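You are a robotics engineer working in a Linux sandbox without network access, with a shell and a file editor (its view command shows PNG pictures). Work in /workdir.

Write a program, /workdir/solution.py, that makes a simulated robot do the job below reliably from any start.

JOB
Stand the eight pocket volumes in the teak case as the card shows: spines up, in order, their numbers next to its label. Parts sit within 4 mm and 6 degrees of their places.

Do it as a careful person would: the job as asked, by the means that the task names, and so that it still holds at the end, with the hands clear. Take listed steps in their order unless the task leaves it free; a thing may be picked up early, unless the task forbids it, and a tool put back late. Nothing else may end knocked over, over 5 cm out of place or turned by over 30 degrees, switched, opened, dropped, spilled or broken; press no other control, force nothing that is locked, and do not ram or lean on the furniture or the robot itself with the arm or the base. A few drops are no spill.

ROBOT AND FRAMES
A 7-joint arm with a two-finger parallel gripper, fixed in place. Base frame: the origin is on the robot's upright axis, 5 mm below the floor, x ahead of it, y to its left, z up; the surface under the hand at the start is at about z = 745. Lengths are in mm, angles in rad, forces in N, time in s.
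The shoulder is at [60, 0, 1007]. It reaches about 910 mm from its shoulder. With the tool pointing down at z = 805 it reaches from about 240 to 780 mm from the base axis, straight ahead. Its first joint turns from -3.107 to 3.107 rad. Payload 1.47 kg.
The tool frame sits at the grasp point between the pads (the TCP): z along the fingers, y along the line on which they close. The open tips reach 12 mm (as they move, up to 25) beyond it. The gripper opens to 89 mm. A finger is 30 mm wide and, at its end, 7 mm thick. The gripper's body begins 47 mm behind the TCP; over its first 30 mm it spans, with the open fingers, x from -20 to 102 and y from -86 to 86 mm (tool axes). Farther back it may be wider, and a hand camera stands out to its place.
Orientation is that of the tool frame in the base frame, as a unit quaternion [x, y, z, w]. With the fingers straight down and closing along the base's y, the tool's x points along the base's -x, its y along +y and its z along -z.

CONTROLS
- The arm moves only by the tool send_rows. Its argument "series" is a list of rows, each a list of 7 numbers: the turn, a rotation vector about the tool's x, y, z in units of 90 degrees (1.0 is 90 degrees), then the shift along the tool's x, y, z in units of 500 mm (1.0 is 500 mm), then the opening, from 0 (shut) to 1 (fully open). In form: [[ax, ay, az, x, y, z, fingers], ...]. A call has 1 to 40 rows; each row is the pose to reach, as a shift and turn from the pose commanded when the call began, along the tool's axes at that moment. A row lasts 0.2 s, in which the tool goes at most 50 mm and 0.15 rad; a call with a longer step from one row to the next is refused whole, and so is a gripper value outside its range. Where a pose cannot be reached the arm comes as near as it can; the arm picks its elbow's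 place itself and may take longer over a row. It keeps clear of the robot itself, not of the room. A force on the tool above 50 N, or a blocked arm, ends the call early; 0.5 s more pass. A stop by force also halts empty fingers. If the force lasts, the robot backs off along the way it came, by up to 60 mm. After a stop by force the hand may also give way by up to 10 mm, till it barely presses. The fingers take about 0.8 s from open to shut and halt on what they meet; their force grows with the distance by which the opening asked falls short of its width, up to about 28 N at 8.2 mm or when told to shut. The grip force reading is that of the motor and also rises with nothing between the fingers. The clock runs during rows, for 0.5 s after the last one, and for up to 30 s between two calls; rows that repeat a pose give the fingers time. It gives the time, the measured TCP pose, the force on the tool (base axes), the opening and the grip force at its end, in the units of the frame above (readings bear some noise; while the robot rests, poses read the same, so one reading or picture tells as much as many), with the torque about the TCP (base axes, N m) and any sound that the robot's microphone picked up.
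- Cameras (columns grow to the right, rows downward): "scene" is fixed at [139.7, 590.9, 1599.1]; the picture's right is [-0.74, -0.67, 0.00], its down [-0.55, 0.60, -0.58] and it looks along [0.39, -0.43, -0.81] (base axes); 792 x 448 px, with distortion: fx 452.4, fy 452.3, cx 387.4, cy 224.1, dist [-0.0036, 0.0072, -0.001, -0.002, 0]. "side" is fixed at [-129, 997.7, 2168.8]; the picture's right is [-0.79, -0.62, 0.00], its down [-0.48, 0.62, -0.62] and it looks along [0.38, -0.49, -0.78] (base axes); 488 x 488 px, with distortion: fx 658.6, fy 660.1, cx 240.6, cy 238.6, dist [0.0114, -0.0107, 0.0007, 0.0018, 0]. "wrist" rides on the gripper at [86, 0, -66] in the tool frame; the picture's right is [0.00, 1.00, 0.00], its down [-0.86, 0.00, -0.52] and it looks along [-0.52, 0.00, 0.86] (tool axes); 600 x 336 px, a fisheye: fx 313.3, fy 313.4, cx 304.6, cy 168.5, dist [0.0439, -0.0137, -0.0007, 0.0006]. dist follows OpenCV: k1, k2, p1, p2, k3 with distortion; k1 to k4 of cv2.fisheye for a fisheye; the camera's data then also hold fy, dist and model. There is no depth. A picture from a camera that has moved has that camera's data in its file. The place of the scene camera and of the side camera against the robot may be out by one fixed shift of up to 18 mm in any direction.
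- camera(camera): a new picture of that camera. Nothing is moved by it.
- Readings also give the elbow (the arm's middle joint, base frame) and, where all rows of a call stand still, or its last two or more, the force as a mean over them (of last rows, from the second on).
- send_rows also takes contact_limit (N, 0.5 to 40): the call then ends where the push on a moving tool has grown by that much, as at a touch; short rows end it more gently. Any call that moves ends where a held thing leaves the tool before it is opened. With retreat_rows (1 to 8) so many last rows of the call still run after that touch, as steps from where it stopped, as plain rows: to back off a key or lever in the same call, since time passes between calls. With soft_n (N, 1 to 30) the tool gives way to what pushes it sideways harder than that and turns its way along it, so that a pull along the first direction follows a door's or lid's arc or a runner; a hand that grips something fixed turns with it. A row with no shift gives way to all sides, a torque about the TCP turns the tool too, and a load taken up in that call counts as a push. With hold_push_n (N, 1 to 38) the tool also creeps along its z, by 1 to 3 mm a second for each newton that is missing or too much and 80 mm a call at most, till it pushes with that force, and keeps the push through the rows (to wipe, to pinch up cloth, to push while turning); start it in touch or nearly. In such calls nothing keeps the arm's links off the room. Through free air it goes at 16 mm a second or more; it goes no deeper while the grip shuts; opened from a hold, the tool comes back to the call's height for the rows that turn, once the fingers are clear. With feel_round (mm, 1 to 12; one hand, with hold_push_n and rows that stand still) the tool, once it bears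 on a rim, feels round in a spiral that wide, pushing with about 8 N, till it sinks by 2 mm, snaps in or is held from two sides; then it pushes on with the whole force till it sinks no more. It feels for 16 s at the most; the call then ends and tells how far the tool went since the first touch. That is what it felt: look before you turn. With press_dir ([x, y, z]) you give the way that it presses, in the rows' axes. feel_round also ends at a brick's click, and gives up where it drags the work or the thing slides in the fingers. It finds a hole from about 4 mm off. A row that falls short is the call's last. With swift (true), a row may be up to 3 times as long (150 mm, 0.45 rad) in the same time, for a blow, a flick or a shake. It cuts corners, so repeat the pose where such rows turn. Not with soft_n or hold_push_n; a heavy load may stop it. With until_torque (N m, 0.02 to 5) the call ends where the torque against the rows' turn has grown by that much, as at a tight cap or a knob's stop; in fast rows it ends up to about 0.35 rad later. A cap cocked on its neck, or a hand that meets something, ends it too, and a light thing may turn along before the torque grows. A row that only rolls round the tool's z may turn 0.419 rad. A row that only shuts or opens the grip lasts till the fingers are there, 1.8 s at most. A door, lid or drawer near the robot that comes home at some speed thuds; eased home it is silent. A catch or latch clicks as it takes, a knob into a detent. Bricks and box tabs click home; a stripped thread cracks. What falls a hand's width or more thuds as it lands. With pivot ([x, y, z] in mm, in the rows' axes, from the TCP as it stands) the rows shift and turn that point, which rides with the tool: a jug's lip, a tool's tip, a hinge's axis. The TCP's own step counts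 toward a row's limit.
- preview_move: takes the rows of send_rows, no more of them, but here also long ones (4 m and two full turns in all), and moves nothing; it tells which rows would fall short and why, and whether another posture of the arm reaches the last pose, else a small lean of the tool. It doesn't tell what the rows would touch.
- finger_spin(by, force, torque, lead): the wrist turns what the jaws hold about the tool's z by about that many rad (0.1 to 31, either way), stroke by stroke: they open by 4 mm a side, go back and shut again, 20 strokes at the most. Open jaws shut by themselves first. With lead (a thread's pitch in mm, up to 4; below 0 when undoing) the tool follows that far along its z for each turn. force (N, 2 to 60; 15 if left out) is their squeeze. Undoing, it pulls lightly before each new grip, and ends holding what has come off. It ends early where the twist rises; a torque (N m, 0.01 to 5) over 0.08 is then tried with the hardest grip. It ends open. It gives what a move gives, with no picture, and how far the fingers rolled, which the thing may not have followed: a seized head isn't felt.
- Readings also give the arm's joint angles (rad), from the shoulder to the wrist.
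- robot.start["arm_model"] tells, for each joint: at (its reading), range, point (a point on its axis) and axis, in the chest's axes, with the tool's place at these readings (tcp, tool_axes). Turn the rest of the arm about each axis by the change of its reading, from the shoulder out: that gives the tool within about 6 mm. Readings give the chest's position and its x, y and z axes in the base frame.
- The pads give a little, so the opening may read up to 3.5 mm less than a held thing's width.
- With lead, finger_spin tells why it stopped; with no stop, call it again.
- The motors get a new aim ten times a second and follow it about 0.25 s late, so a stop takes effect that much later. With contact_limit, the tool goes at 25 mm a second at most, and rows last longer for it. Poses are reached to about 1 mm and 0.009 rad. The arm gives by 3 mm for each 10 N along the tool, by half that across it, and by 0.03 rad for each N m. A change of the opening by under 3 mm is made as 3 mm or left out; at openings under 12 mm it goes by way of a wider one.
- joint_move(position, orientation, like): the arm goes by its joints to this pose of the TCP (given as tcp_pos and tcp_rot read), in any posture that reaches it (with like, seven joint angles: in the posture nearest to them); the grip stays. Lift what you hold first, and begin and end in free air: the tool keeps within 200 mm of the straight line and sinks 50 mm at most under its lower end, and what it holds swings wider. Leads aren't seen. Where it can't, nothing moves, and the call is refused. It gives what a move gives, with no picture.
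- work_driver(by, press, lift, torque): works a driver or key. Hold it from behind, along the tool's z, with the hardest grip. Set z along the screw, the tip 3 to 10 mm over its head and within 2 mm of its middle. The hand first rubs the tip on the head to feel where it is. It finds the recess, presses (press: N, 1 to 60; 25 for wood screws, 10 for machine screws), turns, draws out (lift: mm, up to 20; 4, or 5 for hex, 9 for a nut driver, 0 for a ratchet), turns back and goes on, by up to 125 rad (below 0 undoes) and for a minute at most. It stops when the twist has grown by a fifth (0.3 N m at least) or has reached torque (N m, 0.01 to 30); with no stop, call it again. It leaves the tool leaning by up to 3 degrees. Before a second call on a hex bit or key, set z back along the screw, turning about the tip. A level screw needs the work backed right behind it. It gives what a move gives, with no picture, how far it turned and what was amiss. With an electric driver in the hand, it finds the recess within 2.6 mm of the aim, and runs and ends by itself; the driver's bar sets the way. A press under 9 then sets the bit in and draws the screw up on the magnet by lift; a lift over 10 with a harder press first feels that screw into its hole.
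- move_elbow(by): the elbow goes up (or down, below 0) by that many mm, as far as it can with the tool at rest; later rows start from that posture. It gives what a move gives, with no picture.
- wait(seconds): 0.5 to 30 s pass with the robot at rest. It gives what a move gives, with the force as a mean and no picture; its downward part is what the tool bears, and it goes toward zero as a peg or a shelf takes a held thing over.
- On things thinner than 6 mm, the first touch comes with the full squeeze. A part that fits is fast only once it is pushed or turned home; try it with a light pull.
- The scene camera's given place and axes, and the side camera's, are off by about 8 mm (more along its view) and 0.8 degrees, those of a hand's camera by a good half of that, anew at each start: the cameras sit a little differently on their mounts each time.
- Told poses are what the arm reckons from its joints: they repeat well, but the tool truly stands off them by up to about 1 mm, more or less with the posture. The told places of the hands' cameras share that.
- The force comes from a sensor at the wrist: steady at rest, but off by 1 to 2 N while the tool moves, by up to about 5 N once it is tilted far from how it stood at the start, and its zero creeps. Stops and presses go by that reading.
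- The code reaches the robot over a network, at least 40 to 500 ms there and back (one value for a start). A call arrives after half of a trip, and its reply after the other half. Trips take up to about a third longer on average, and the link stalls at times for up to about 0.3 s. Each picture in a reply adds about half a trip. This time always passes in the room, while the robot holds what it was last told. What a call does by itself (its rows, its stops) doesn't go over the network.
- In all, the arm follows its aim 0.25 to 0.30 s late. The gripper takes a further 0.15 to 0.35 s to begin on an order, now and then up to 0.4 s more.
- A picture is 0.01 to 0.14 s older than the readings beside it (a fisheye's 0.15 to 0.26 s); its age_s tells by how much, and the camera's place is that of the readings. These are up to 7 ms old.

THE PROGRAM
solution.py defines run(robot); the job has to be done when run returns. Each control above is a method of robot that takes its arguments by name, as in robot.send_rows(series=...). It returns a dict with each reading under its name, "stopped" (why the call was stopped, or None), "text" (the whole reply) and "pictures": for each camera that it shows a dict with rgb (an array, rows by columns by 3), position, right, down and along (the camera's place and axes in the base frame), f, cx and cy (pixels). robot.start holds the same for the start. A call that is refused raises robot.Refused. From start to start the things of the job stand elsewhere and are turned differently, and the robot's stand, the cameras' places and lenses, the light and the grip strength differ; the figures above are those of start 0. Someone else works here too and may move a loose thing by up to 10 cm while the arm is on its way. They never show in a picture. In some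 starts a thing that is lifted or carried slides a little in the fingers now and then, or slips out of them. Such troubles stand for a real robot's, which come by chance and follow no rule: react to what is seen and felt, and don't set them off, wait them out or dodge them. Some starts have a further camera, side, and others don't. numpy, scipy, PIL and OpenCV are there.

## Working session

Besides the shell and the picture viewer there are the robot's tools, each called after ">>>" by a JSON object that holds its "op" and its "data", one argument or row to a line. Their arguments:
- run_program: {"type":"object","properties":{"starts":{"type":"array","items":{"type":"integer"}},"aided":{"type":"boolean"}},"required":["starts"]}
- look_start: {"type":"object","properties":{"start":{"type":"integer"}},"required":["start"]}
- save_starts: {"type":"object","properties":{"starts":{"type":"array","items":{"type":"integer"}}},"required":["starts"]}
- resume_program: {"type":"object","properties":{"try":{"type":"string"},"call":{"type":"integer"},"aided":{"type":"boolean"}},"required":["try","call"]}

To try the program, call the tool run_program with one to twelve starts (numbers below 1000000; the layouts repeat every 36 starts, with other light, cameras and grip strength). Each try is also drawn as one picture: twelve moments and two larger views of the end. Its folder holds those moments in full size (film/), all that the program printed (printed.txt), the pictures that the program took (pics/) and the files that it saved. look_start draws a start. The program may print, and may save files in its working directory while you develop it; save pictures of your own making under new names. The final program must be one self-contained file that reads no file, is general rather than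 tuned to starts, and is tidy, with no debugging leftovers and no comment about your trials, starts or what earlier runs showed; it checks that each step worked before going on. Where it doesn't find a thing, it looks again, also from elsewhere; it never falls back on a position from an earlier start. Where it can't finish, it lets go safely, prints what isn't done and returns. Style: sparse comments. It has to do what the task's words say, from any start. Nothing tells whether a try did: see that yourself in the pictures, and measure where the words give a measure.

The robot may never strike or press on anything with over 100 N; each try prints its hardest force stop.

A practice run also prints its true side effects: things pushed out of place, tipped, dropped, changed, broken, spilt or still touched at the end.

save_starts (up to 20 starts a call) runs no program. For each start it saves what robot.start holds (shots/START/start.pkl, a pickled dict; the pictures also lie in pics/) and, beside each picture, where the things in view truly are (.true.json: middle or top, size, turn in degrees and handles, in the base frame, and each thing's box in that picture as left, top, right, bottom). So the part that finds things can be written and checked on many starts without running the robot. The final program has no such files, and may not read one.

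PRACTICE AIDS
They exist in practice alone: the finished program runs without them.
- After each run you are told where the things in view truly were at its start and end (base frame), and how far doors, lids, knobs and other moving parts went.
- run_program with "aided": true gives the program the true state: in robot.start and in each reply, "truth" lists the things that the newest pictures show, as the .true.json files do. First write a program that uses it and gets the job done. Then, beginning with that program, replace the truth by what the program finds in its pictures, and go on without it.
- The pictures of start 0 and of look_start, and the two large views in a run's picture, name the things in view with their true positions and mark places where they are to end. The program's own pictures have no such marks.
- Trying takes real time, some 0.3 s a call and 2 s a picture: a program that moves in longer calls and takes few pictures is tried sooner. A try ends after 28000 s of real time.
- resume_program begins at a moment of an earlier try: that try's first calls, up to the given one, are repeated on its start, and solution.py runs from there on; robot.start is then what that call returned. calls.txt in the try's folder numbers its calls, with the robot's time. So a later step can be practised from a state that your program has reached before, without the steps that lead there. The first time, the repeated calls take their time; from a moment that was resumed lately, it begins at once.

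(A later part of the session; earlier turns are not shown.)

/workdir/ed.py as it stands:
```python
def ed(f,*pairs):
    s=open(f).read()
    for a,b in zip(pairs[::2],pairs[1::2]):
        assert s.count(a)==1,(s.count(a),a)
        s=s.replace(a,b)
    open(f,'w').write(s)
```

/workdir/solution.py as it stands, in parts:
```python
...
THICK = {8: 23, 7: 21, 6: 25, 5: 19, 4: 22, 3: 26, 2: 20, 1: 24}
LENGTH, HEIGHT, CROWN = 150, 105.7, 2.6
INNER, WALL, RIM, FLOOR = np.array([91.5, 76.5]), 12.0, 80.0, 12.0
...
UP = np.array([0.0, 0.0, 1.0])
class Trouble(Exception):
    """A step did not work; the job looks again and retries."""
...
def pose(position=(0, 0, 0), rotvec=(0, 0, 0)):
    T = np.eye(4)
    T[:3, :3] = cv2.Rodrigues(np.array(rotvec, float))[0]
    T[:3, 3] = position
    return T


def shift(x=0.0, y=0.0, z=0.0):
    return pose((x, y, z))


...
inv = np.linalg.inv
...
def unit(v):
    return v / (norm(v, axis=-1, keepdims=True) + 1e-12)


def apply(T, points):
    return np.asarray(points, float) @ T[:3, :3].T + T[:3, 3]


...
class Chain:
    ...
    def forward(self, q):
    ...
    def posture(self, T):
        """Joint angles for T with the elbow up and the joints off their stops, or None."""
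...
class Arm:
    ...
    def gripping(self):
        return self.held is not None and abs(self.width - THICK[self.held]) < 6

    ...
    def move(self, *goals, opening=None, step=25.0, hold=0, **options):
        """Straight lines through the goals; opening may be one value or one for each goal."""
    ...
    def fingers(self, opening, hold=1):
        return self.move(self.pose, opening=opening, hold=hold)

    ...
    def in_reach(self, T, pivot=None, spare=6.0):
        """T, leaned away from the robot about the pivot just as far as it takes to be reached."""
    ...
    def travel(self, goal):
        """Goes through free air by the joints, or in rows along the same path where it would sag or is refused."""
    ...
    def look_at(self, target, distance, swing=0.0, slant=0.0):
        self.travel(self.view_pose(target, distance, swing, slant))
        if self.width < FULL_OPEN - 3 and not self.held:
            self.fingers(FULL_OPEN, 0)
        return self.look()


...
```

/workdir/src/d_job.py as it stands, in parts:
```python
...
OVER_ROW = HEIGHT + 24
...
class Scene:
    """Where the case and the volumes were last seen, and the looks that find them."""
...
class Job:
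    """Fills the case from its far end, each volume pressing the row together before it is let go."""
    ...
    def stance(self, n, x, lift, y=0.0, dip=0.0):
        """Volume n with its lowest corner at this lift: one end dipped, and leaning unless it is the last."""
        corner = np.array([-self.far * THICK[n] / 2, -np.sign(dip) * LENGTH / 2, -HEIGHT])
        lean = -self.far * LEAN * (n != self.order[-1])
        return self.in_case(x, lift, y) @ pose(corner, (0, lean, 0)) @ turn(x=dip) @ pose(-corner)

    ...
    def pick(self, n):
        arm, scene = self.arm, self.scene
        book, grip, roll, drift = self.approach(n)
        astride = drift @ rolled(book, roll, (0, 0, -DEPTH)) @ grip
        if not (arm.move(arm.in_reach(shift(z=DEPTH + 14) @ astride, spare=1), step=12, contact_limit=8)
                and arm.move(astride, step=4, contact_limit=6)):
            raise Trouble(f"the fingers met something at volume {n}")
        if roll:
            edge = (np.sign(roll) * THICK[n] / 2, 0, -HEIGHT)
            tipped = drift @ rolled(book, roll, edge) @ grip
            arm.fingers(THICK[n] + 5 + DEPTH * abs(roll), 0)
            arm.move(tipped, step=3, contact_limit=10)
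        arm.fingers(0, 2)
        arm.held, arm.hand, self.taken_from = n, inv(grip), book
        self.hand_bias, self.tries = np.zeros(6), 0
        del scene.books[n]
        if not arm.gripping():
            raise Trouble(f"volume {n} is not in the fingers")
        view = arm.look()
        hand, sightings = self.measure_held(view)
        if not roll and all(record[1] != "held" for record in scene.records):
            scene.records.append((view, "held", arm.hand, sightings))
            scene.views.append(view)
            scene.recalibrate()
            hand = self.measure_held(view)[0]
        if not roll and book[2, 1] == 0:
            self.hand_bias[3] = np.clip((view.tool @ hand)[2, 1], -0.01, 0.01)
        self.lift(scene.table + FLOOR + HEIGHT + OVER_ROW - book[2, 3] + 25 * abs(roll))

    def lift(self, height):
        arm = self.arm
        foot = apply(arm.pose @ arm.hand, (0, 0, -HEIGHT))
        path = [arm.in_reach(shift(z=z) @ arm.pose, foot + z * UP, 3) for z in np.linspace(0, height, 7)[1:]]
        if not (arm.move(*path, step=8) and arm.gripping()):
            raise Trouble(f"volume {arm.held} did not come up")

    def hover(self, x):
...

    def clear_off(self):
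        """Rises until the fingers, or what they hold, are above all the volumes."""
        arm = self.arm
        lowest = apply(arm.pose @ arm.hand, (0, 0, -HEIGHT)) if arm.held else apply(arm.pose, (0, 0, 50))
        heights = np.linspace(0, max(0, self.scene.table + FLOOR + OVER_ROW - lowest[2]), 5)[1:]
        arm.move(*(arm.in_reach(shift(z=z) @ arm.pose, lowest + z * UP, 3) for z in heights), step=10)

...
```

View /workdir/runs/036_start52/film.png

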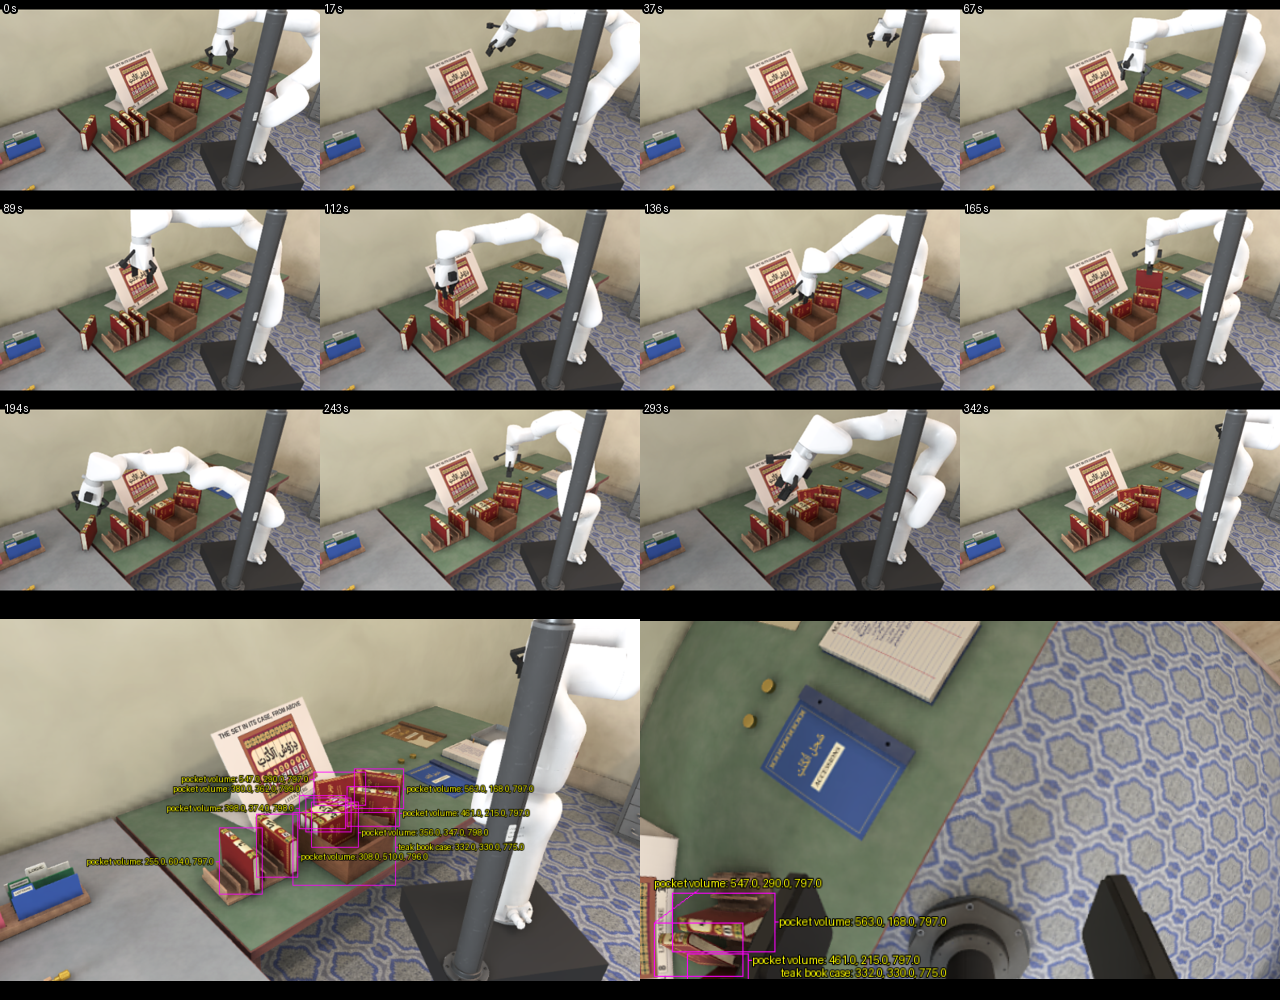

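```bash
cd /workdir && ls runs/036_start52 runs/036_start52/pics | head -80; sed -n 70,140p runs/036_start52/calls.txt | cut -c1-170
```

```text
runs/036_start52:
calls.txt
film
film.png
pics
printed.txt
solution.py

runs/036_start52/pics:
000_scene.json
000_scene.png
000_side.json
000_side.png
000_wrist.json
000_wrist.png
003_wrist.json
003_wrist.png
007_wrist.json
007_wrist.png
010_wrist.json
010_wrist.png
013_wrist.json
013_wrist.png
016_wrist.json
016_wrist.png
019_wrist.json
019_wrist.png
022_wrist.json
022_wrist.png
025_wrist.json
025_wrist.png
028_wrist.json
028_wrist.png
031_wrist.json
031_wrist.png
034_wrist.json
034_wrist.png
037_wrist.json
037_wrist.png
040_wrist.json
040_wrist.png
044_wrist.json
044_wrist.png
049_wrist.json
049_wrist.png
053_wrist.json
053_wrist.png
065_wrist.json
065_wrist.png
068_wrist.json
068_wrist.png
072_wrist.json
072_wrist.png
076_wrist.json
076_wrist.png
080_wrist.json
080_wrist.png
084_wrist.json
084_wrist.png
095_wrist.json
095_wrist.png
099_wrist.json
099_wrist.png
106_wrist.json
106_wrist.png
110_wrist.json
110_wrist.png
120_wrist.json
120_wrist.png
124_wrist.json
124_wrist.png
128_wrist.json
128_wrist.png
135_wrist.json
135_wrist.png
137_wrist.json
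137_wrist.png
140_wrist.json
140_wrist.png
142_wrist.json
70 189.9 s send_rows
71 190.4 s camera
72 193.6 s joint_move
73 194.9 s send_rows
74 195.5 s camera
75 198.6 s send_rows
76 201.1 s send_rows
77 202.6 s send_rows
78 205.0 s send_rows
79 207.1 s send_rows
80 207.7 s camera
81 213.4 s send_rows
82 217.3 s joint_move
83 217.9 s camera
84 219.5 s send_rows
85 222.6 s send_rows
86 229.3 s send_rows
87 231.5 s send_rows
88 232.4 s send_rows
89 234.6 s send_rows
90 238.0 s send_rows
91 239.7 s send_rows
92 240.3 s camera
93 243.3 s joint_move
94 245.6 s send_rows
95 246.2 s camera
96 248.4 s send_rows
97 251.2 s send_rows
98 253.1 s send_rows
99 253.7 s camera
100 258.2 s send_rows
101 259.7 s joint_move
102 261.2 s send_rows
103 263.3 s joint_move
104 265.2 s send_rows
105 265.8 s camera
106 270.1 s joint_move
107 270.7 s camera
108 274.7 s joint_move
109 275.3 s camera
110 279.0 s joint_move
111 279.6 s camera
112 283.6 s joint_move
113 284.2 s camera
114 288.2 s joint_move
115 288.8 s camera
116 293.0 s joint_move
117 293.6 s camera
118 298.9 s joint_move
119 299.5 s camera
120 303.9 s joint_move
121 304.5 s camera
122 308.9 s joint_move
123 309.5 s camera
124 312.7 s joint_move
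125 313.3 s camera
126 317.4 s joint_move
127 318.1 s camera
128 323.2 s joint_move
129 323.8 s camera
130 329.4 s joint_move
131 330.0 s camera
132 336.2 s joint_move
133 336.8 s camera
134 340.8 s send_rows
135 341.9 s send_rows
```

```bash
cd /workdir && ls runs/036_start52/pics | grep png | tail -22 | tr '\n' ' '; ls runs/036_start52/film; python3 - <<'E'
import cv2,numpy as np,glob
fs=sorted(glob.glob('runs/036_start52/pics/*wrist.png'))
sel=[f for f in fs if 135<=int(f.split('/')[-1][:3])][:6]
print(sel)
im=[cv2.imread(f) for f in sel]
cv2.imwrite('v/g.png',np.vstack([np.hstack(im[i:i+2]) for i in (0,2,4)]))
E
```

```text
095_wrist.png 099_wrist.png 106_wrist.png 110_wrist.png 120_wrist.png 124_wrist.png 128_wrist.png 135_wrist.png 137_wrist.png 140_wrist.png 142_wrist.png 144_wrist.png 146_wrist.png 149_wrist.png 151_wrist.png 153_wrist.png 156_wrist.png 158_wrist.png 160_wrist.png 162_wrist.png 165_wrist.png 167_wrist.png 00_0s.png
01_17s.png
02_37s.png
03_67s.png
04_89s.png
05_112s.png
06_136s.png
07_165s.png
08_194s.png
09_243s.png
10_293s.png
11_342s.png
['runs/036_start52/pics/135_wrist.png', 'runs/036_start52/pics/137_wrist.png', 'runs/036_start52/pics/140_wrist.png', 'runs/036_start52/pics/142_wrist.png', 'runs/036_start52/pics/144_wrist.png', 'runs/036_start52/pics/146_wrist.png']
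```

View /workdir/v/g.png

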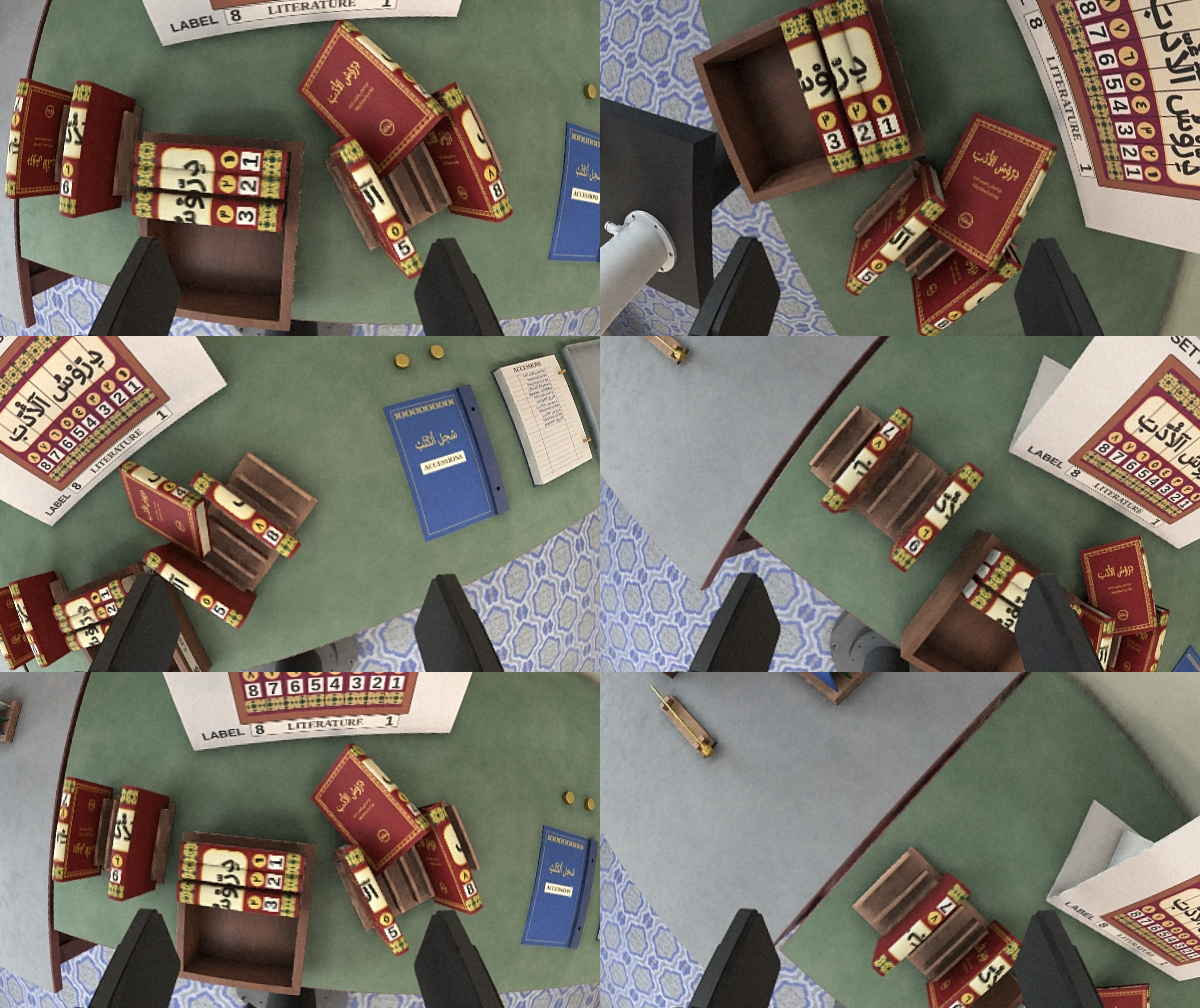

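```bash
cd /workdir && for r in $(ls runs | cut -c1-3 | sort -u); do d=$(ls -d runs/${r}_* | head -1); echo "$r $(grep -A6 'def lift' $d/solution.py 2>/dev/null | grep -o 'step=[0-9]*' | tr '\n' ' ') | $(cat runs/${r}_*/printed.txt 2>/dev/null | grep -c 'did not come up') up, $(cat runs/${r}_*/printed.txt 2>/dev/null| grep -c 'left the tool\|slipped out') carry"; done
```

```text
003  | 0 up, 0 carry
004  | 0 up, 0 carry
005  | 0 up, 0 carry
006  | 0 up, 2 carry
007 step=8  | 1 up, 1 carry
008 step=8  | 1 up, 1 carry
009 step=8  | 0 up, 2 carry
010 step=8  | 0 up, 0 carry
011 step=8  | 0 up, 0 carry
012 step=8  | 0 up, 0 carry
013 step=8  | 0 up, 0 carry
015 step=8  | 0 up, 0 carry
016 step=8  | 0 up, 0 carry
017 step=8  | 0 up, 0 carry
018 step=8  | 0 up, 0 carry
019 step=8  | 0 up, 0 carry
020 step=8  | 0 up, 0 carry
021 step=8  | 0 up, 0 carry
022 step=8  | 0 up, 0 carry
023 step=8  | 0 up, 0 carry
024 step=8  | 0 up, 0 carry
025 step=8  | 0 up, 0 carry
026 step=8  | 0 up, 0 carry
027 step=8  | 0 up, 0 carry
028 step=8  | 0 up, 0 carry
029 step=8  | 0 up, 0 carry
030 step=8  | 0 up, 0 carry
031 step=8  | 0 up, 0 carry
032 step=8  | 0 up, 0 carry
033 step=8  | 0 up, 0 carry
034 step=8  | 0 up, 0 carry
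035 step=8  | 0 up, 0 carry
036 step=8  | 2 up, 1 carry
```

```bash
cd /workdir && cat src/b_vision.py | cut -c1-200
```

```text
class View:
    """A wrist picture. Its pose is corrected by the calibration: six mount errors and seven joint offsets."""

    def __init__(self, picture, chain, joints, opening, calibration):
        self.rgb = np.asarray(picture["rgb"], np.float32)
        self.grey = cv2.cvtColor(self.rgb, cv2.COLOR_RGB2GRAY)
        axes = np.array([picture["right"], picture["down"], picture["along"]]).T
        self.told = pose(picture["position"], Rotation.from_matrix(axes).as_rotvec())
        self.focal = np.array([picture["f"], picture.get("fy", picture["f"])])
        self.centre = np.array([picture["cx"], picture["cy"]])
        self.bend = np.r_[np.array(picture["dist"])[3::-1], 1.0]
        self.sway = chain.jacobian(np.array(joints), self.told)
        self.opening = opening
        self.correct(calibration)

    def pose_with(self, calibration):
        return self.told @ nudge(calibration[:6] + self.sway @ calibration[6:])

    def correct(self, calibration):
        self.pose = self.pose_with(calibration)
        self.eye = self.pose[:3, 3]
        self.tool = self.told @ nudge(self.sway @ calibration[6:]) @ inv(MOUNT)
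        self.screens = finger_boxes(self.tool, self.opening, 2.0 if calibration.any() else 6.0)

    def pixels(self, points):
        local = apply(inv(self.pose), points)
        off = norm(local[..., :2], axis=-1) + 1e-9
        angle = np.minimum(np.arctan2(off, local[..., 2]), 1.5)
        radius = angle * np.polyval(self.bend, angle ** 2)
        return (local[..., :2] * (radius / off)[..., None] * self.focal + self.centre).astype(np.float32)

    def sample(self, image, points):
        return cv2.remap(image, self.pixels(points), None, cv2.INTER_CUBIC, borderMode=cv2.BORDER_REPLICATE)

    def grain(self, point):
        """Millimetres to a pixel at this point."""
        return norm(point - self.eye) / self.focal[0]

    def shows(self, points, boxes):
        uv = self.pixels(points)
        seen = np.all((uv > 1) & (uv < np.array(self.grey.shape[::-1]) - 2), axis=-1)
        for T, half in boxes:
            eye = apply(inv(T), self.eye)
            ray = apply(inv(T), points) - eye + 1e-9
            a, b = (-half - eye) / ray, (half - eye) / ray
            enter, leave = np.minimum(a, b).max(-1), np.maximum(a, b).min(-1)
            seen &= ~((enter < leave) & (enter < 1) & (leave > 0))
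        return seen

    def colours(self, points, boxes):
        """The colours at those of the points that are in sight."""
        points = points.reshape(1, -1, 3)
        return self.sample(blurred(self.rgb, 1), points)[self.shows(points, self.screens + boxes)]

    def sighting(self, model_point, seen_at, along, weight):
        """Says that the model point lies in the plane through the lens and a line that was seen."""
        normal = unit(np.cross(seen_at - self.eye, along)) @ self.pose[:3, :3]
        return np.r_[model_point, normal * weight * self.focal[0]]


def misfit(camera, T, sightings):
    return np.sum(unit(apply(inv(camera) @ T, sightings[:, :3])) * sightings[:, 3:], axis=1)


def fit(view, sightings, guess, spread):
    six = solve(lambda x: (misfit(view.pose, guess @ nudge(x), sightings), x / np.array(spread)), 6, 5)
    return guess @ nudge(six)


def load_spines():
    art = cv2.imdecode(np.frombuffer(base64.b64decode(SPINE_ART), np.uint8), cv2.IMREAD_GRAYSCALE)
    strips = np.split(art[::-1].astype(np.float32), np.cumsum(list(THICK.values()))[:-1], axis=1)
    return {n: cv2.resize(s, None, fx=2, fy=2, interpolation=cv2.INTER_CUBIC) for n, s in zip(THICK, strips)}


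def spine_surface(n, points):
    points = np.array(points, float)
    points[..., 2] = -CROWN * np.minimum(1, (2 * points[..., 0] / THICK[n]) ** 2)
    return points


def blurred(image, sigma):
    return cv2.GaussianBlur(image, (0, 0), sigma)


def match_spine(view, n, T, search, boxes):
    """Finds patches of volume n's spine within search mm of pose T: their sightings and correlations."""
    grain = view.grain(T[:3, 3])
    art = blurred(SPINES[n], max(0.7, 1.3 * grain))
    pad = int(2 * search)
    points = apply(T, spine_surface(n, grid(centred(art.shape[1] + 2 * pad, 0.5), centred(300 + 2 * pad, 0.5))))
    picture = blurred(view.sample(view.grey, points), 1.3 if grain < 0.45 else 0.8)
    seen = view.shows(points[pad:-pad, [pad + 7, -pad - 8]], boxes).all(axis=1)
    dy, dx = np.gradient(art)
    sightings, scores = [], []
    for top in range(2, 263, 20):
        rows = slice(top, top + 36)
        slopes = np.c_[dx[rows, 4:-4].ravel(), dy[rows, 4:-4].ravel()]
        texture, ways = np.linalg.eigh(slopes.T @ slopes / len(slopes))
        if not seen[rows].all() or art[rows, 6:-6].std() < 12:
            continue
        score = cv2.matchTemplate(picture[top:top + 36 + 2 * pad, 4:-4], art[rows, 4:-4], cv2.TM_CCOEFF_NORMED)
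        away = np.sum(grid(centred(2 * pad + 1, 1 / pad), centred(2 * pad + 1, 1 / pad)) ** 2, axis=-1)
        i, j = np.array(np.unravel_index((score - 0.03 * away)[1:-1, 1:-1].argmax(), (2 * pad - 1,) * 2)) + 1
        scores.append(score[i, j])
        if score[i, j] < 0.65:
            continue
        model = spine_surface(n, (0, (top + 18) / 2 - 75, 0))
        moved = 0.5 * np.array([j - pad + peak_offset(*score[i, j - 1:j + 2]),
                                i - pad + peak_offset(*score[i - 1:i + 2, j]), 0])
        for strength, along in zip(texture, ways.T[::-1]):
            if strength > 0.15 * texture[1]:
                sightings.append(view.sighting(model, apply(T, model + moved), T[:3, :2] @ along, 1.0))
    return np.array(sightings).reshape(-1, 6), np.array(scores)


def track_spine(view, n, guess, spread, boxes=None, searches=(7, 2.5, 1.5)):
    """Refines the pose of volume n: the pose, a quality up to 1, and the sightings."""
    T, boxes = guess, view.screens if boxes is None else boxes
    for search in searches:
        sightings, scores = match_spine(view, n, T, search, boxes)
        if len(sightings) < 7:
            return guess, 0.0, sightings
        T = fit(view, sightings, guess, spread)
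    agree = np.mean(np.abs(misfit(view.pose, T, sightings)) < 1.5)
    return T, float(scores.mean() * (0.7 + 0.3 * agree)), sightings


def plan_view(view, image, z, step):
    """The picture laid flat on the plane at height z: the image, where it is valid, and its frame."""
    ahead = view.pose[:3, 2]
    drop = view.eye[2] - z
    frame = pose(view.eye + ahead * drop / max(0.75, -ahead[2]))
    frame[2, 3] = z
    ticks = centred(2 * int(min(480, 1.35 * drop) / step), step)
    points = apply(frame, grid(ticks, ticks))
    smooth = blurred(image, max(0.3, 0.4 * step * view.focal[0] / drop))
    return view.sample(smooth, points), view.shows(points, []), frame


def spun(image, angle):
    """The plan view as seen from its frame turned by this angle."""
    middle = (image.shape[0] - 1) / 2
    matrix = cv2.getRotationMatrix2D((middle, middle), np.degrees(angle), 1)
    return cv2.warpAffine(image, matrix, image.shape[1::-1])


def peaks(score, least, frame, step):
    tops = np.argwhere((score > least) & (score == cv2.dilate(score, np.ones((9, 9), np.uint8))))
    return [(score[i, j], frame @ shift(step * (j - (score.shape[1] - 1) / 2), step * (i - (score.shape[0] - 1) / 2)))
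            for i, j in tops]


def strongest(found, apart, count):
    kept = []
    for _, T in sorted(found, key=lambda item: -item[0]):
        if len(kept) < count and all(norm(T[:2, 3] - other[:2, 3]) > apart for other in kept):
            kept.append(T)
    return kept


LOOSE = (15, 15, 25, 0.08, 0.02, 0.2)


def read_number(view, T):
    """Tells which volume's spine lies at T by its title part and numerals; None if that is unclear."""
    scores = {}
    for n, art in SPINES.items():
        points = apply(T, spine_surface(n, grid(centred(42, 0.5), centred(300, 0.5)[42:232])))
        if not view.shows(points[::9, 6:-6:9], view.screens).all():
            return None
        art = blurred(art, max(0.7, 1.3 * view.grain(T[:3, 3])))[:, THICK[n] - 15:THICK[n] + 15]
        picture = blurred(view.sample(view.grey, points), 0.8)
        scores[n] = np.mean([cv2.matchTemplate(picture[a - 45:b - 39, c:42 - c], art[a:b, c:30 - c],
                                               cv2.TM_CCOEFF_NORMED).max()
                             for a, b, c in ((51, 81, 3), (94, 115, 6), (138, 228, 0))])
    second, best = sorted(scores, key=scores.get)[-2:]
    return best if scores[best] > 0.65 and scores[best] - scores[second] > 0.08 else None


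def find_spines(view, z):
    """The volumes that stand spine up at about height z: number -> (pose, sightings)."""
    step = 2.0
    flat, valid, frame = plan_view(view, view.grey, z, step)
    dither = np.random.default_rng(0).normal(0, 8, flat.shape).astype(np.float32)
    common = np.mean([art[:, THICK[n] - 18:THICK[n] + 18] for n, art in SPINES.items()], axis=0)
    common = np.pad(np.pad(common, ((0, 0), (4, 4)), "edge"), ((0, 0), (4, 4)), constant_values=60)
    common = cv2.resize(blurred(common, 1.5), (13, 75), interpolation=cv2.INTER_AREA)
    found = []
    for angle in np.radians(np.arange(0, 180, 4)):
        image = spun(flat * valid, angle) + dither
        for flip in (0, 1):
            score = cv2.matchTemplate(image, np.rot90(common, 2 * flip).copy(), cv2.TM_CCOEFF_NORMED)
            found += [(s, T @ turn(z=np.pi * flip)) for s, T in peaks(score, 0.45, frame @ turn(z=angle), step)]
    books = {}
    for guess in strongest(found, 13, 14):
        likeness = {n: match_spine(view, n, guess, 7, view.screens)[1] for n in THICK}
        n = max(THICK, key=lambda k: likeness[k].mean() if len(likeness[k]) else 0)
        T, quality, sightings = track_spine(view, n, guess, LOOSE)
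        number = read_number(view, T) if quality > 0.6 else None
        if number not in (None, n):
            T, quality, sightings = track_spine(view, number, guess, LOOSE)
        if number and quality > max(0.75, books.get(number, (0, 0, 0))[2]):
            books[number] = (T, sightings, quality)
    return {n: book[:2] for n, book in books.items()}


def find_covers(view, z):
    """The volumes that lie flat with a cover at about height z: frames on their fore-edges, x pointing outward."""
    step = 2.0
    flat, valid, frame = plan_view(view, view.rgb, z, step)
    red, green, blue = np.moveaxis(np.maximum(flat, 0) + 3, -1, 0)
    maroon = (valid & (red > 1.6 * green) & (blue > 0.72 * green)).astype(np.uint8)
    maroon = cv2.morphologyEx(maroon, cv2.MORPH_OPEN, cv2.getStructuringElement(cv2.MORPH_ELLIPSE, (11, 11)))
    pattern = np.mean([art[::2, 8] + art[::2, -9] for art in SPINES.values()], axis=0)[5:-5]
    pattern = unit(pattern - pattern.mean())
    offsets = np.arange(43, 61, 0.5)
    covers = []
    for outline in cv2.findContours(maroon, cv2.RETR_EXTERNAL, cv2.CHAIN_APPROX_NONE)[0]:
        middle, size, angle = cv2.minAreaRect(outline)
        if norm(step * np.sort(size) + 6 - (HEIGHT, LENGTH)) > 16 or cv2.contourArea(outline) < 0.88 * np.prod(size):
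            continue
        T = frame @ shift(*step * (np.array(middle) - (len(flat) - 1) / 2))
        ways = [T @ turn(z=np.radians(angle + 90 * (size[0] > size[1]) + half)) for half in (0, 180)]
        bands = [view.sample(view.rgb, apply(way, grid(offsets, centred(len(pattern), 1)))) for way in ways]
        plain = np.argmin([np.max(np.array([pattern, pattern[::-1]]) @ band[..., 1]) for band in bands])
        redness = np.median((bands[plain] @ (1, -1, 0)).reshape(2, -1, len(offsets)), axis=1).T
        share = np.clip((redness - redness[-1]) / np.maximum(redness[0] - redness[-1], 1) * 2 - 0.5, 0, 1)
        edge = offsets[0] + 0.5 * (share.sum(0) - 0.5)
        covers.append(ways[plain] @ shift(x=edge.mean()) @ turn(z=2 * (edge[0] - edge[1]) / len(pattern)))
    return covers


def match_rim(view, T, search, boxes):
    """Finds the rim's edges within search mm of pose T: their sightings, and how many were looked for."""
    offsets = centred(2 * int((search + 3) / 0.3) + 1, 0.3)
    eye = apply(inv(T), view.eye)
    shade = np.log(view.rgb + 25)
    sightings, tried = [], 0
    for axis, side, outer in itertools.product((0, 1), (-1, 1), (0, 1)):
        along = np.eye(3)[1 - axis]
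        middle = np.eye(3)[axis] * side * (INNER[axis] + WALL * outer)
        off_rim = np.eye(3)[axis] * side * (1 if outer else -1)
        wall_width = (eye - middle) @ off_rim * RIM / (eye[2] + RIM)
        if -1 < wall_width < (14 if outer else 3):
            continue
        for place in centred(9 if axis else 8, 18):
            model = middle + along * place
            points = apply(T, model + offsets[:, None] * off_rim + centred(17, 1)[:, None, None] * along)
            if not view.shows(points[::8, len(offsets) // 2], boxes).all():
                continue
            tried += 1
            grain = view.grain(points[8, 0])
            profile = cv2.GaussianBlur(view.sample(shade, points).mean(0), (1, 0), 0.1, sigmaY=2 * grain)
            slope = np.gradient(profile, axis=0) * grain / 0.3
            light = slope @ (0.3, 0.59, 0.11)
            edge = np.hypot(light, 0.7 * (slope[:, 0] - slope[:, 1])) if outer else np.abs(light)
            tops = [i for i in range(10, len(edge) - 10) if edge[i - 1] < edge[i] >= edge[i + 1]
                    and edge[i] > max(0.012, 0.4 * edge[5:-5].max())]
            if tops:
                i = tops[0]
                seen_at = model + off_rim * (offsets[i] + 0.3 * peak_offset(*edge[i - 1:i + 2]))
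                weight = min(1.0, edge[i] / 0.04) * (0.5 if outer and wall_width > 0 else 0.8)
                sightings.append(view.sighting(model, apply(T, seen_at), T[:3, :3] @ along, weight))
    return np.array(sightings).reshape(-1, 6), tried


def track_case(view, guess, lift, boxes=(), searches=(6, 2.5, 1.5)):
    """Refines the case's pose, its height within about lift mm: the pose, a quality up to 1, and the sightings."""
    T = guess
    for search in searches:
        sightings, tried = match_rim(view, T, search, view.screens + list(boxes))
        if len(sightings) < 10:
            return guess, 0.0, sightings
        T = fit(view, sightings, guess, (20, 20, lift, 0.002, 0.002, 0.2))
    good = sightings[np.abs(misfit(view.pose, T, sightings)) < 0.8]
    at_ends = np.sum(np.abs(good[:, 0]) > INNER[0] - 1)
    return levelled(T), len(good) / tried * (min(at_ends, len(good) - at_ends) >= 3), sightings


def track_row(view, guess, row, boxes):
    """The case's pose from the volumes that stand in it, trimmed by what shows of its rim; None if they aren't there."""
    T = guess
    for search in (7, 2.5, 1.5):
        matches = [(place, *match_spine(view, n, T @ place, search, view.screens)) for n, place in row.items()]
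        sightings = np.concatenate([np.c_[apply(place, seen[:, :3]), seen[:, 3:]] for place, seen, _ in matches])
        if len(sightings) < 12:
            return None
        T = fit(view, sightings, guess, (20, 20, 0.3, 0.0003, 0.0003, 0.2))
    likeness = np.concatenate([scores for _, _, scores in matches])
    if np.mean(likeness > 0.75) < 0.6 or np.mean(np.abs(misfit(view.pose, T, sightings)) < 1.5) < 0.7:
        return None
    screens = view.screens + boxes + [book_box(n, T @ place, 0.5) for n, place in row.items()]
    rim = match_rim(view, T, 2.0, screens)[0]
    return levelled(fit(view, rim, T, (0.4, 0.4, 0.2, 0.001, 0.001, 0.003)) if len(rim) >= 5 else T)


def woodiness(rgb):
    red, green, blue = np.moveaxis(np.maximum(rgb, 0) + 3, -1, 0)
    return ((red > 1.12 * green) & (red < 2.9 * green) & (blue < 1.05 * green) & (blue < 0.75 * red)).astype(np.float32)


def find_case(view, z, boxes, empty):
    """The case with its rim at about height z, either way round: (pose, sightings) or None."""
    step = 3.0
    flat, valid, frame = plan_view(view, view.rgb, z, step)
    layers = np.dstack([np.log(np.maximum(flat, 0) + 25), woodiness(flat) * valid])
    found = []
    for angle in np.radians(np.arange(0, 180, 3)):
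        image = spun(layers, angle)
        score = 0
        for axis in (0, 1):
            size = (1, 49) if axis == 0 else (59, 1)
            smooth = cv2.blur(image, size)
            edge = np.sqrt(np.minimum(norm(np.gradient(smooth[..., :3], axis=1 - axis), axis=2) / 0.15, 1))
            edge = cv2.dilate(edge, np.ones((3, 3), np.uint8)) + edge
            for side in (-1, 1):
                for layer, out in ((edge / 32, 0), (edge / 32, WALL), (smooth[..., 3] / 8, WALL / 2)):
                    score = score + np.roll(layer, side * int(round((INNER[axis] + out) / step + 0.01)), 1 - axis)
        found += peaks(score, 0.55, frame @ turn(z=angle), step)
    best, result = 0, None
    for guess in strongest(found, 8, 6):
        T, quality, sightings = track_case(view, guess, 10, boxes, (6, 4, 2.5, 1.5))
        if quality < 0.6 or len(sightings) < 24:
            continue
        ring = [[(INNER[0] + 6) * x, (INNER[1] + 6) * y, 0] for s in np.linspace(-1, 1, 12)
                for x, y in ((s, 1), (s, -1), (1, s), (-1, s))]
        rim, inside = (view.colours(apply(T, points), boxes) for points in (ring, grid(centred(16, 10), centred(13, 10))))
        bare = np.mean(inside[:, 1] < 1.6 * np.median(rim[:, 1])) > 0.85
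        if woodiness(rim).mean() > 0.8 and (bare or not empty) and quality * len(sightings) > best:
            best, result = quality * len(sightings), (T, sightings)
    return result


def label_evidence(view, case, boxes):
    """Above zero if this picture puts the pale label on the case's -y wall, below zero if on the other."""
    evidence = 0.0
    for side in (-1, 1):
        wall = case @ shift(0, side * (INNER[1] + WALL), 0) @ turn(x=np.pi / 2)
        points = apply(wall, grid(centred(40, 4), np.arange(-28, -15, 3)))
        seen = view.shows(points, view.screens + list(boxes))
        facing = side * unit(view.eye - points[2, 20]) @ case[:3, 1]
        if facing > 0.2 and seen.mean() > 0.25:
            colour = view.sample(view.rgb, points)[seen] + 5
            rim = apply(case, grid(centred(40, 4), [side * (INNER[1] + WALL / 2)]))
            wood = np.median(view.sample(view.rgb, rim)[0], axis=0) + 5
            pale = np.mean((colour[:, 2] > 1.25 * wood[2]) & (colour[:, 1] / colour[:, 0] > 1.15 * wood[1] / wood[0]))
            evidence -= side * facing * seen.mean() * np.clip((pale - 0.25) * 4, -1, 2)
    return evidence


CALIBRATION_SPREAD = np.r_[[5.0] * 3, [0.008] * 3, [0.002] * 7]
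FREEDOM = {"case": (50, 50, 50, 0.0005, 0.0005, 1), "held": (0.1, 50, 50, 0.1, 0.002, 0.001)}


def calibrate(records):
    """Adjusts the calibration so that all (view, name, pose, sightings) records agree on where things stand.

    The pose of a "held" volume is in the tool's frame.
    """
    things, links = [], []
    for view, name, T, sightings in records:
        same = [k for k, (other, U) in enumerate(things)
                if other == name != "held" and norm(T[:2, 3] - U[:2, 3]) < 35 and T[:3, 0] @ U[:3, 0] > 0.999]
        if not same:
            things.append((name, T if name == "held" else levelled(T)))
        links.append((view, same[-1] if same else len(things) - 1, sightings))
    spread = np.concatenate([CALIBRATION_SPREAD] + [FREEDOM.get(name, (50, 50, 50, 0.05, 0.01, 1)) for name, _ in things])

    def residuals(x):
        cameras = {view: view.pose_with(x[:13]) for view in {link[0] for link in links}}
        poses = [T @ nudge(six) for (_, T), six in zip(things, x[13:].reshape(-1, 6))]
        return np.concatenate([misfit(MOUNT @ nudge(x[:6]) if things[k][0] == "held" else cameras[view], poses[k], s)
                               for view, k, s in links]), 2 * x / spread

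    x = solve(residuals, len(spread), 7)
    return x[:13], float(np.percentile(np.abs(residuals(x)[0]), 90))
```

```bash
cd /workdir && sed -n '/def drag/,/def approach/p' src/d_job.py | tail -46; cat off.py; cat dbg.py; cat mk.py
```

```text
        goal = arm.pose[:3, 3] + slide
        for _ in range(2):
            arm.press((goal - arm.pose[:3, 3]) * (1, 1, 0), 12)
        arm.let_up()

    def tip_up(self, n, edge):
        """Presses on the cover at its fore-edge and draws it outward till the spine rises; one stroke rolls it upright."""
        arm, outward, thick = self.arm, edge[:3, 0], THICK[n]
        beside = self.come_over(fingertip(edge @ shift(x=8) @ turn(y=TIP_LEAN)))
        # A small shove puts the fore-edge exactly at the fingers.
        shove = [pose(x * outward + z * UP) @ beside for x, z in ((0, -9), (-13, -9), (-13, -9), (-13, -9), (-12, 5))]
        if not arm.move(*shove, step=3, contact_limit=7):
            raise Trouble("the hand met something beside a fallen volume")
        self.touch_cover(pose(-(13 + TIP_BITE) * outward) @ beside)
        for force in (8, 14, 19):
            arm.press(0.2 * arm.force * (1, 1, 0), force)
        start = arm.pose
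        for _ in range(30):
            out, _, up = (arm.pose - start)[:3, 3] @ edge[:3, :3] / thick
            dbg('  tip', round(out, 2), round(up, 2), force, (arm.force @ edge[:3, :3]).round(1))
            if out > 0.27:
                break
            arm.press((1.3 if arm.force @ outward > -2 and out < 0.1 else 0.8) * outward, force)
        if up > -0.2:
            stroke = [pose(thick * (x * outward + z * UP)) @ arm.pose for x, z in ((0.4, -0.16), (0.58, 0.22), (0.58, 0.5))]
            arm.move(*stroke, hold=12)
        dbg('  tip', *((arm.measured() - start)[:3, 3] @ edge[:3, :3] / thick).round(2)[::2], force, (arm.force @ edge[:3, :3]).round(1))
        arm.let_up(2 * outward)

    def locate(self, n, near):
        """Finds volume n, and stands it up if it has fallen flat."""
        for _ in range(8):
            edge = self.scene.seek(n, near)
            if edge is None:
                return
            slide = self.way_to_room(edge)
            dbg('flat', as_six(edge).round(2), slide.round())
            near = self.scene.lost_at = edge[:3, 3] + slide
            if slide.any():
                self.drag(edge, slide)
            else:
                self.tip_up(n, edge)
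            self.clear_off()
        raise Hopeless(f"volume {n} does not stand up")

    def approach(self, n):
import pickle,glob
from main import *
from sh import grid as mosaic
np.set_printoptions(precision=4,suppress=True,linewidth=170)
def rundir(r): return f'runs/{r[0]:03d}_start{r[1]}' if isinstance(r,tuple) else glob.glob(f'runs/{r:03d}_*')[0]
def views(r,cal=None):
    log=pickle.load(open(rundir(r)+'/log.pkl','rb')); C=Chain(log[0][2]); V={}
    for i,(name,kw,o) in enumerate(log):
        if o is None: continue
        if 'tcp_pos' in o: last=o
        if 'wrist' in o['pictures']:
            V[i]=View(o['pictures']['wrist'],C,last['joint angles'],last['grip_width'],np.zeros(13) if cal is None else cal); V[i].truth=o.get('truth')
    return V,log
def show(V,ids,n=3):
    ims=[]
    for i in ids:
        im=V[i].rgb.astype(np.uint8)[:,:,::-1].copy(); cv2.putText(im,str(i),(5,18),0,.6,(0,255,255),2); ims.append(im)
    mosaic(ims,n,'v/g.png')


import pickle as _pk
np.set_printoptions(suppress=True, linewidth=170)
_run = run
class _Spy:
    def __init__(s, r):
        s._r = r; s.start = r.start; s.Refused = r.Refused; s.log = [('start', {}, r.start)]; s.n = 0
    def __getattr__(s, name):
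        def call(**kw):
            s.n += 1
            try:
                o = getattr(s._r, name)(**kw)
            except s.Refused as e:
                print(f'#{s.n} {name} REFUSED {e}'); s.log.append((name, kw, None)); raise
            s.log.append((name, kw, o))
            if 'tcp_pos' in o:
                print(f"#{s.n} {name[:4]} t{o['t']} {o['tcp_pos']} F{[round(x, 1) for x in o.get('mean force', o['ft_force'])]} T{o['ft_torque']} g{o['grip_width']}/{o['gripper_force']}".replace(', ', ','), (o['stopped'] or '')[:90], *[f'{k}={v}' for k, v in o.items() if k not in s.start and not k.startswith(('joints allow', 'stopped', 'mean'))])
            else:
                print(f'#{s.n} {name}')
            return o
        return call
def run(robot):
    spy = _Spy(robot)
    import sys; so = sys.stdout; sys.stdout = open('out.txt', 'w')
    try:
        _run(spy)
    except Exception:
        import traceback; print('CRASH', traceback.format_exc()[-700:])
    finally:
        _pk.dump(spy.log, open('log.pkl', 'wb'))
        sys.stdout.close(); sys.stdout = so
import glob,sys,re
s=''.join(open(f).read() for f in sorted(glob.glob('src/[a-y]_*.py')))
s=s.rstrip('\n')+'\n\n\n# The print on the eight spines, 8 to 1 as on the card: a grey JPEG with one pixel to the millimetre.\nSPINE_ART = """\n'+open('art.txt').read()+'\n"""\nSPINES = load_spines()\n'
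open('main.py','w').write(s+'dbg=print\n')
if sys.argv[1:]: open('solution.py','w').write(s+'dbg=print\n'+''.join(open(f).read() for f in sys.argv[1:]))
else: open('solution.py','w').write(re.sub(r'(?m)^ *dbg\(.*\n','',s))
```

```bash
cd /workdir && d=$(ls -d runs/006_* | head -1); sed -n '/def pick/,/def hover\|def place/p' $d/solution.py | tail -22; echo ------; d=$(ls -d runs/007_* | head -1); sed -n '/def lift/,/def hover\|def place/p' $d/solution.py; grep -h -B3 "left the tool" runs/0*/out.txt | grep -c "left the tool"; grep -H "left the tool" runs/0*/out.txt | cut -c1-120
```

```text
        arm.travel(arm.in_reach(shift(z=DEPTH + 45) @ levelled(self.books[n]) @ grip))
        arm.fingers(THICK[n] + 18, 0)
        view = arm.look()
        T, quality, _ = track_spine(view, n, levelled(self.books[n]), LOOSE)
        print('pick', n, round(quality, 2), read_number(view, T), as_six(inv(levelled(self.books[n])) @ T).round(4), T[:3, 3].round(1))
        T = levelled(T)
        drift = arm.pose @ inv(view.tool)
        arm.move(drift @ shift(z=DEPTH + 8) @ T @ grip)
        if not self.placed:
            arm.fingers(0)
            for dz in (3, 1, 0, -1, -2, -3, -4, -5, 8):
                print('dz', dz); arm.move(drift @ shift(z=DEPTH + dz + tip_reach(0) - tip_reach(THICK[n])) @ T @ grip, hold=3)
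            arm.fingers(THICK[n] + 18)
        if not arm.move(drift @ T @ grip, step=4, contact_limit=6):
            raise Trouble("touch")
        arm.fingers(0, 2)
        self.held(arm.look(), n, inv(grip))
        del self.books[n]
        arm.rise(self.table + 2 * HEIGHT + FLOOR + 18 - T[2, 3])
        return grip

    def place(self, n, grip):
------
    def lift(self, height):
        arm = self.arm
        foot = apply(arm.pose @ self.hand, (0, 0, -HEIGHT))
        path = [arm.in_reach(shift(z=z) @ arm.pose, foot + z * UP, 3) for z in np.linspace(0, height, 7)[1:]]
        if not (arm.move(*path, step=8) and self.gripping()):
            raise Trouble(f"volume {self.held} did not come up")

    def hover(self, x):
15
runs/008_start1/out.txt:#33 send t106.6 [508.7,282.7,893.0] F[0.1,0.1,-0.6] T[-0.01,0.0,0.0] g0.0/20.6 stopped in row 5:
runs/009_start8/out.txt:#60 send t142.3 [320.2,600.5,981.2] F[-0.6,-0.1,0.8] T[0.01,-0.11,0.0] g0.0/15.3 stopped in row 
runs/009_start8/out.txt:#61 send t143.1 [320.0,600.3,977.8] F[-0.3,0.0,0.4] T[-0.01,-0.06,0.0] g0.0/15.2 stopped in row 
runs/011_start8/out.txt:#41 join t104.8 [391.1,605.1,995.3] F[-1.1,0.6,0.8] T[-0.06,-0.1,0.01] g0.0/15.6 the held thing 
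runs/011_start8/out.txt:Retrying: stopped on the way (the held thing left the tool; the commanded pose is now the measur
runs/012_start10/out.txt:#33 send t100.2 [143.0,509.7,903.7] F[0.2,-0.7,-0.1] T[0.1,0.03,0.0] g0.0/18.0 stopped in row 7
runs/012_start7/out.txt:#99 send t224.5 [586.9,291.6,923.6] F[-0.2,0.1,0.0] T[-0.03,-0.03,0.02] g0.0/21.7 stopped in row
runs/013_start14/out.txt:#91 send t220.1 [575.6,144.9,895.8] F[-0.1,-0.1,-0.7] T[0.0,0.0,0.02] g0.0/21.2 stopped in row 
runs/013_start21/out.txt:#154 send t360.2 [421.9,-74.8,914.2] F[-0.6,-0.1,-0.1] T[0.01,-0.08,0.01] g0.0/22.8 stopped in 
runs/029_start47/out.txt:#48 send t125.8 [512.8,247.8,914.1] F[0.4,0.0,0.1] T[0.0,0.05,-0.01] g0.0/20.5 stopped in row 8
runs/035_start32/out.txt:#82 send t192.2 [403.8,311.3,908.4] F[0.5,0.3,0.4] T[-0.04,0.07,-0.02] g0.0/21.6 stopped in row
runs/035_start36/out.txt:#42 send t106.2 [589.8,-79.4,910.5] F[0.7,0.0,-0.2] T[0.0,0.12,0.0] g0.0/18.6 stopped in row 7:
runs/035_start38/out.txt:#166 send t389.7 [342.7,486.4,902.1] F[0.2,-0.2,0.2] T[0.04,0.01,0.0] g0.0/20.4 stopped in row 
runs/035_start39/out.txt:#44 send t120.9 [366.3,544.9,909.8] F[-0.1,0.0,0.3] T[-0.01,0.0,-0.01] g0.0/22.4 stopped in row
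runs/035_start39/out.txt:#56 send t146.0 [368.1,546.8,912.1] F[-0.1,0.5,0.3] T[-0.09,-0.02,-0.01] g0.0/21.8 stopped in r
```

```bash
cd /workdir && cp solution.py final_v1.py && rm -rf src_bak4 && cp -r src src_bak4 && python3 - <<'E'
from ed import ed
ed('src/d_job.py','''        self.lift(scene.table + FLOOR + HEIGHT + OVER_ROW - book[2, 3] + 25 * abs(roll))

    def lift(self, height):
        arm = self.arm
        foot = apply(arm.pose @ arm.hand, (0, 0, -HEIGHT))
        path = [arm.in_reach(shift(z=z) @ arm.pose, foot + z * UP, 3) for z in np.linspace(0, height, 7)[1:]]
        if not (arm.move(*path, step=8) and arm.gripping()):
            raise Trouble(f"volume {arm.held} did not come up")
''','''        if not (self.clear_off(25 * abs(roll)) and arm.gripping()):
            raise Trouble(f"volume {n} did not come up")
''','''    def clear_off(self):''','''    def clear_off(self, spare=0.0):''',
'''self.scene.table + FLOOR + OVER_ROW - lowest[2]), 5)[1:]
        arm.move(*''','''self.scene.table + FLOOR + OVER_ROW + spare - lowest[2]), 7)[1:]
        return arm.move(*''')
E
cat > exp_drop.py <<'E'

_hover = Job.hover
_st = {}
def _drop_hover(self, x):
    arm, scene = self.arm, self.scene
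    if 'rng' not in _st:
        _st['rng'] = np.random.default_rng(int(arm.robot.start['pictures']['scene']['rgb'].sum()) % 100000)
        _st['k'] = _st['rng'].integers(0, 8); _st['done'] = set()
    n, rng = arm.held, _st['rng']
    if self.order.index(n) < _st['k'] or n in _st['done']:
        return _hover(self, x)
    _st['done'].add(n)
    over = self.stance(n, x, OVER_ROW + 4)
    tool = over @ inv(arm.hand)
    goal = arm.in_reach(pose(35 * unit(tool[:3, 0] * (1, 1, 0))) @ tool, apply(over, (0, 0, -HEIGHT)))
    q = arm.chain.posture(goal)
    f = rng.uniform(0.05, 1.0)
    floor = min(goal[2, 3], arm.pose[2, 3])
    path = [arm.chain.forward(j)[0] for j in np.linspace(arm.joints, arm.joints + f * (q - arm.joints), int(f * 12) + 5)[1:]]
    path = [arm.in_reach(shift(z=max(0, floor - T[2, 3])) @ T) for T in path]
    arm.move(*path, opening=[0] * (len(path) - 3) + [THICK[n] + 12] * 3, step=40, hold=2)
    arm.fingers(0)
    print('DROP', n, 'index', self.order.index(n), 'f', round(f, 2), 'call', arm.robot.n)
    if LOOKS:
        here, held = arm.pose, arm.held
        arm.held = None
        for swing, slant in ((0, 0), (0, 0.6), (-1.5, 0.5), (1.5, 0.5), (0, -0.4)):
            arm.look_at(np.r_[here[:2, 3], scene.table + 70], 330, swing, slant)
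        arm.travel(here); arm.fingers(0); arm.held = held
    raise Trouble('dropped')
Job.hover = _drop_hover
LOOKS = True
_sweep = Scene.sweep
def _short(self):
    return iter(()) if _st.get('done') else _sweep(self)
Scene.sweep = _short
E
python3 mk.py dbg.py exp_drop.py
```

```text
(no output)
```

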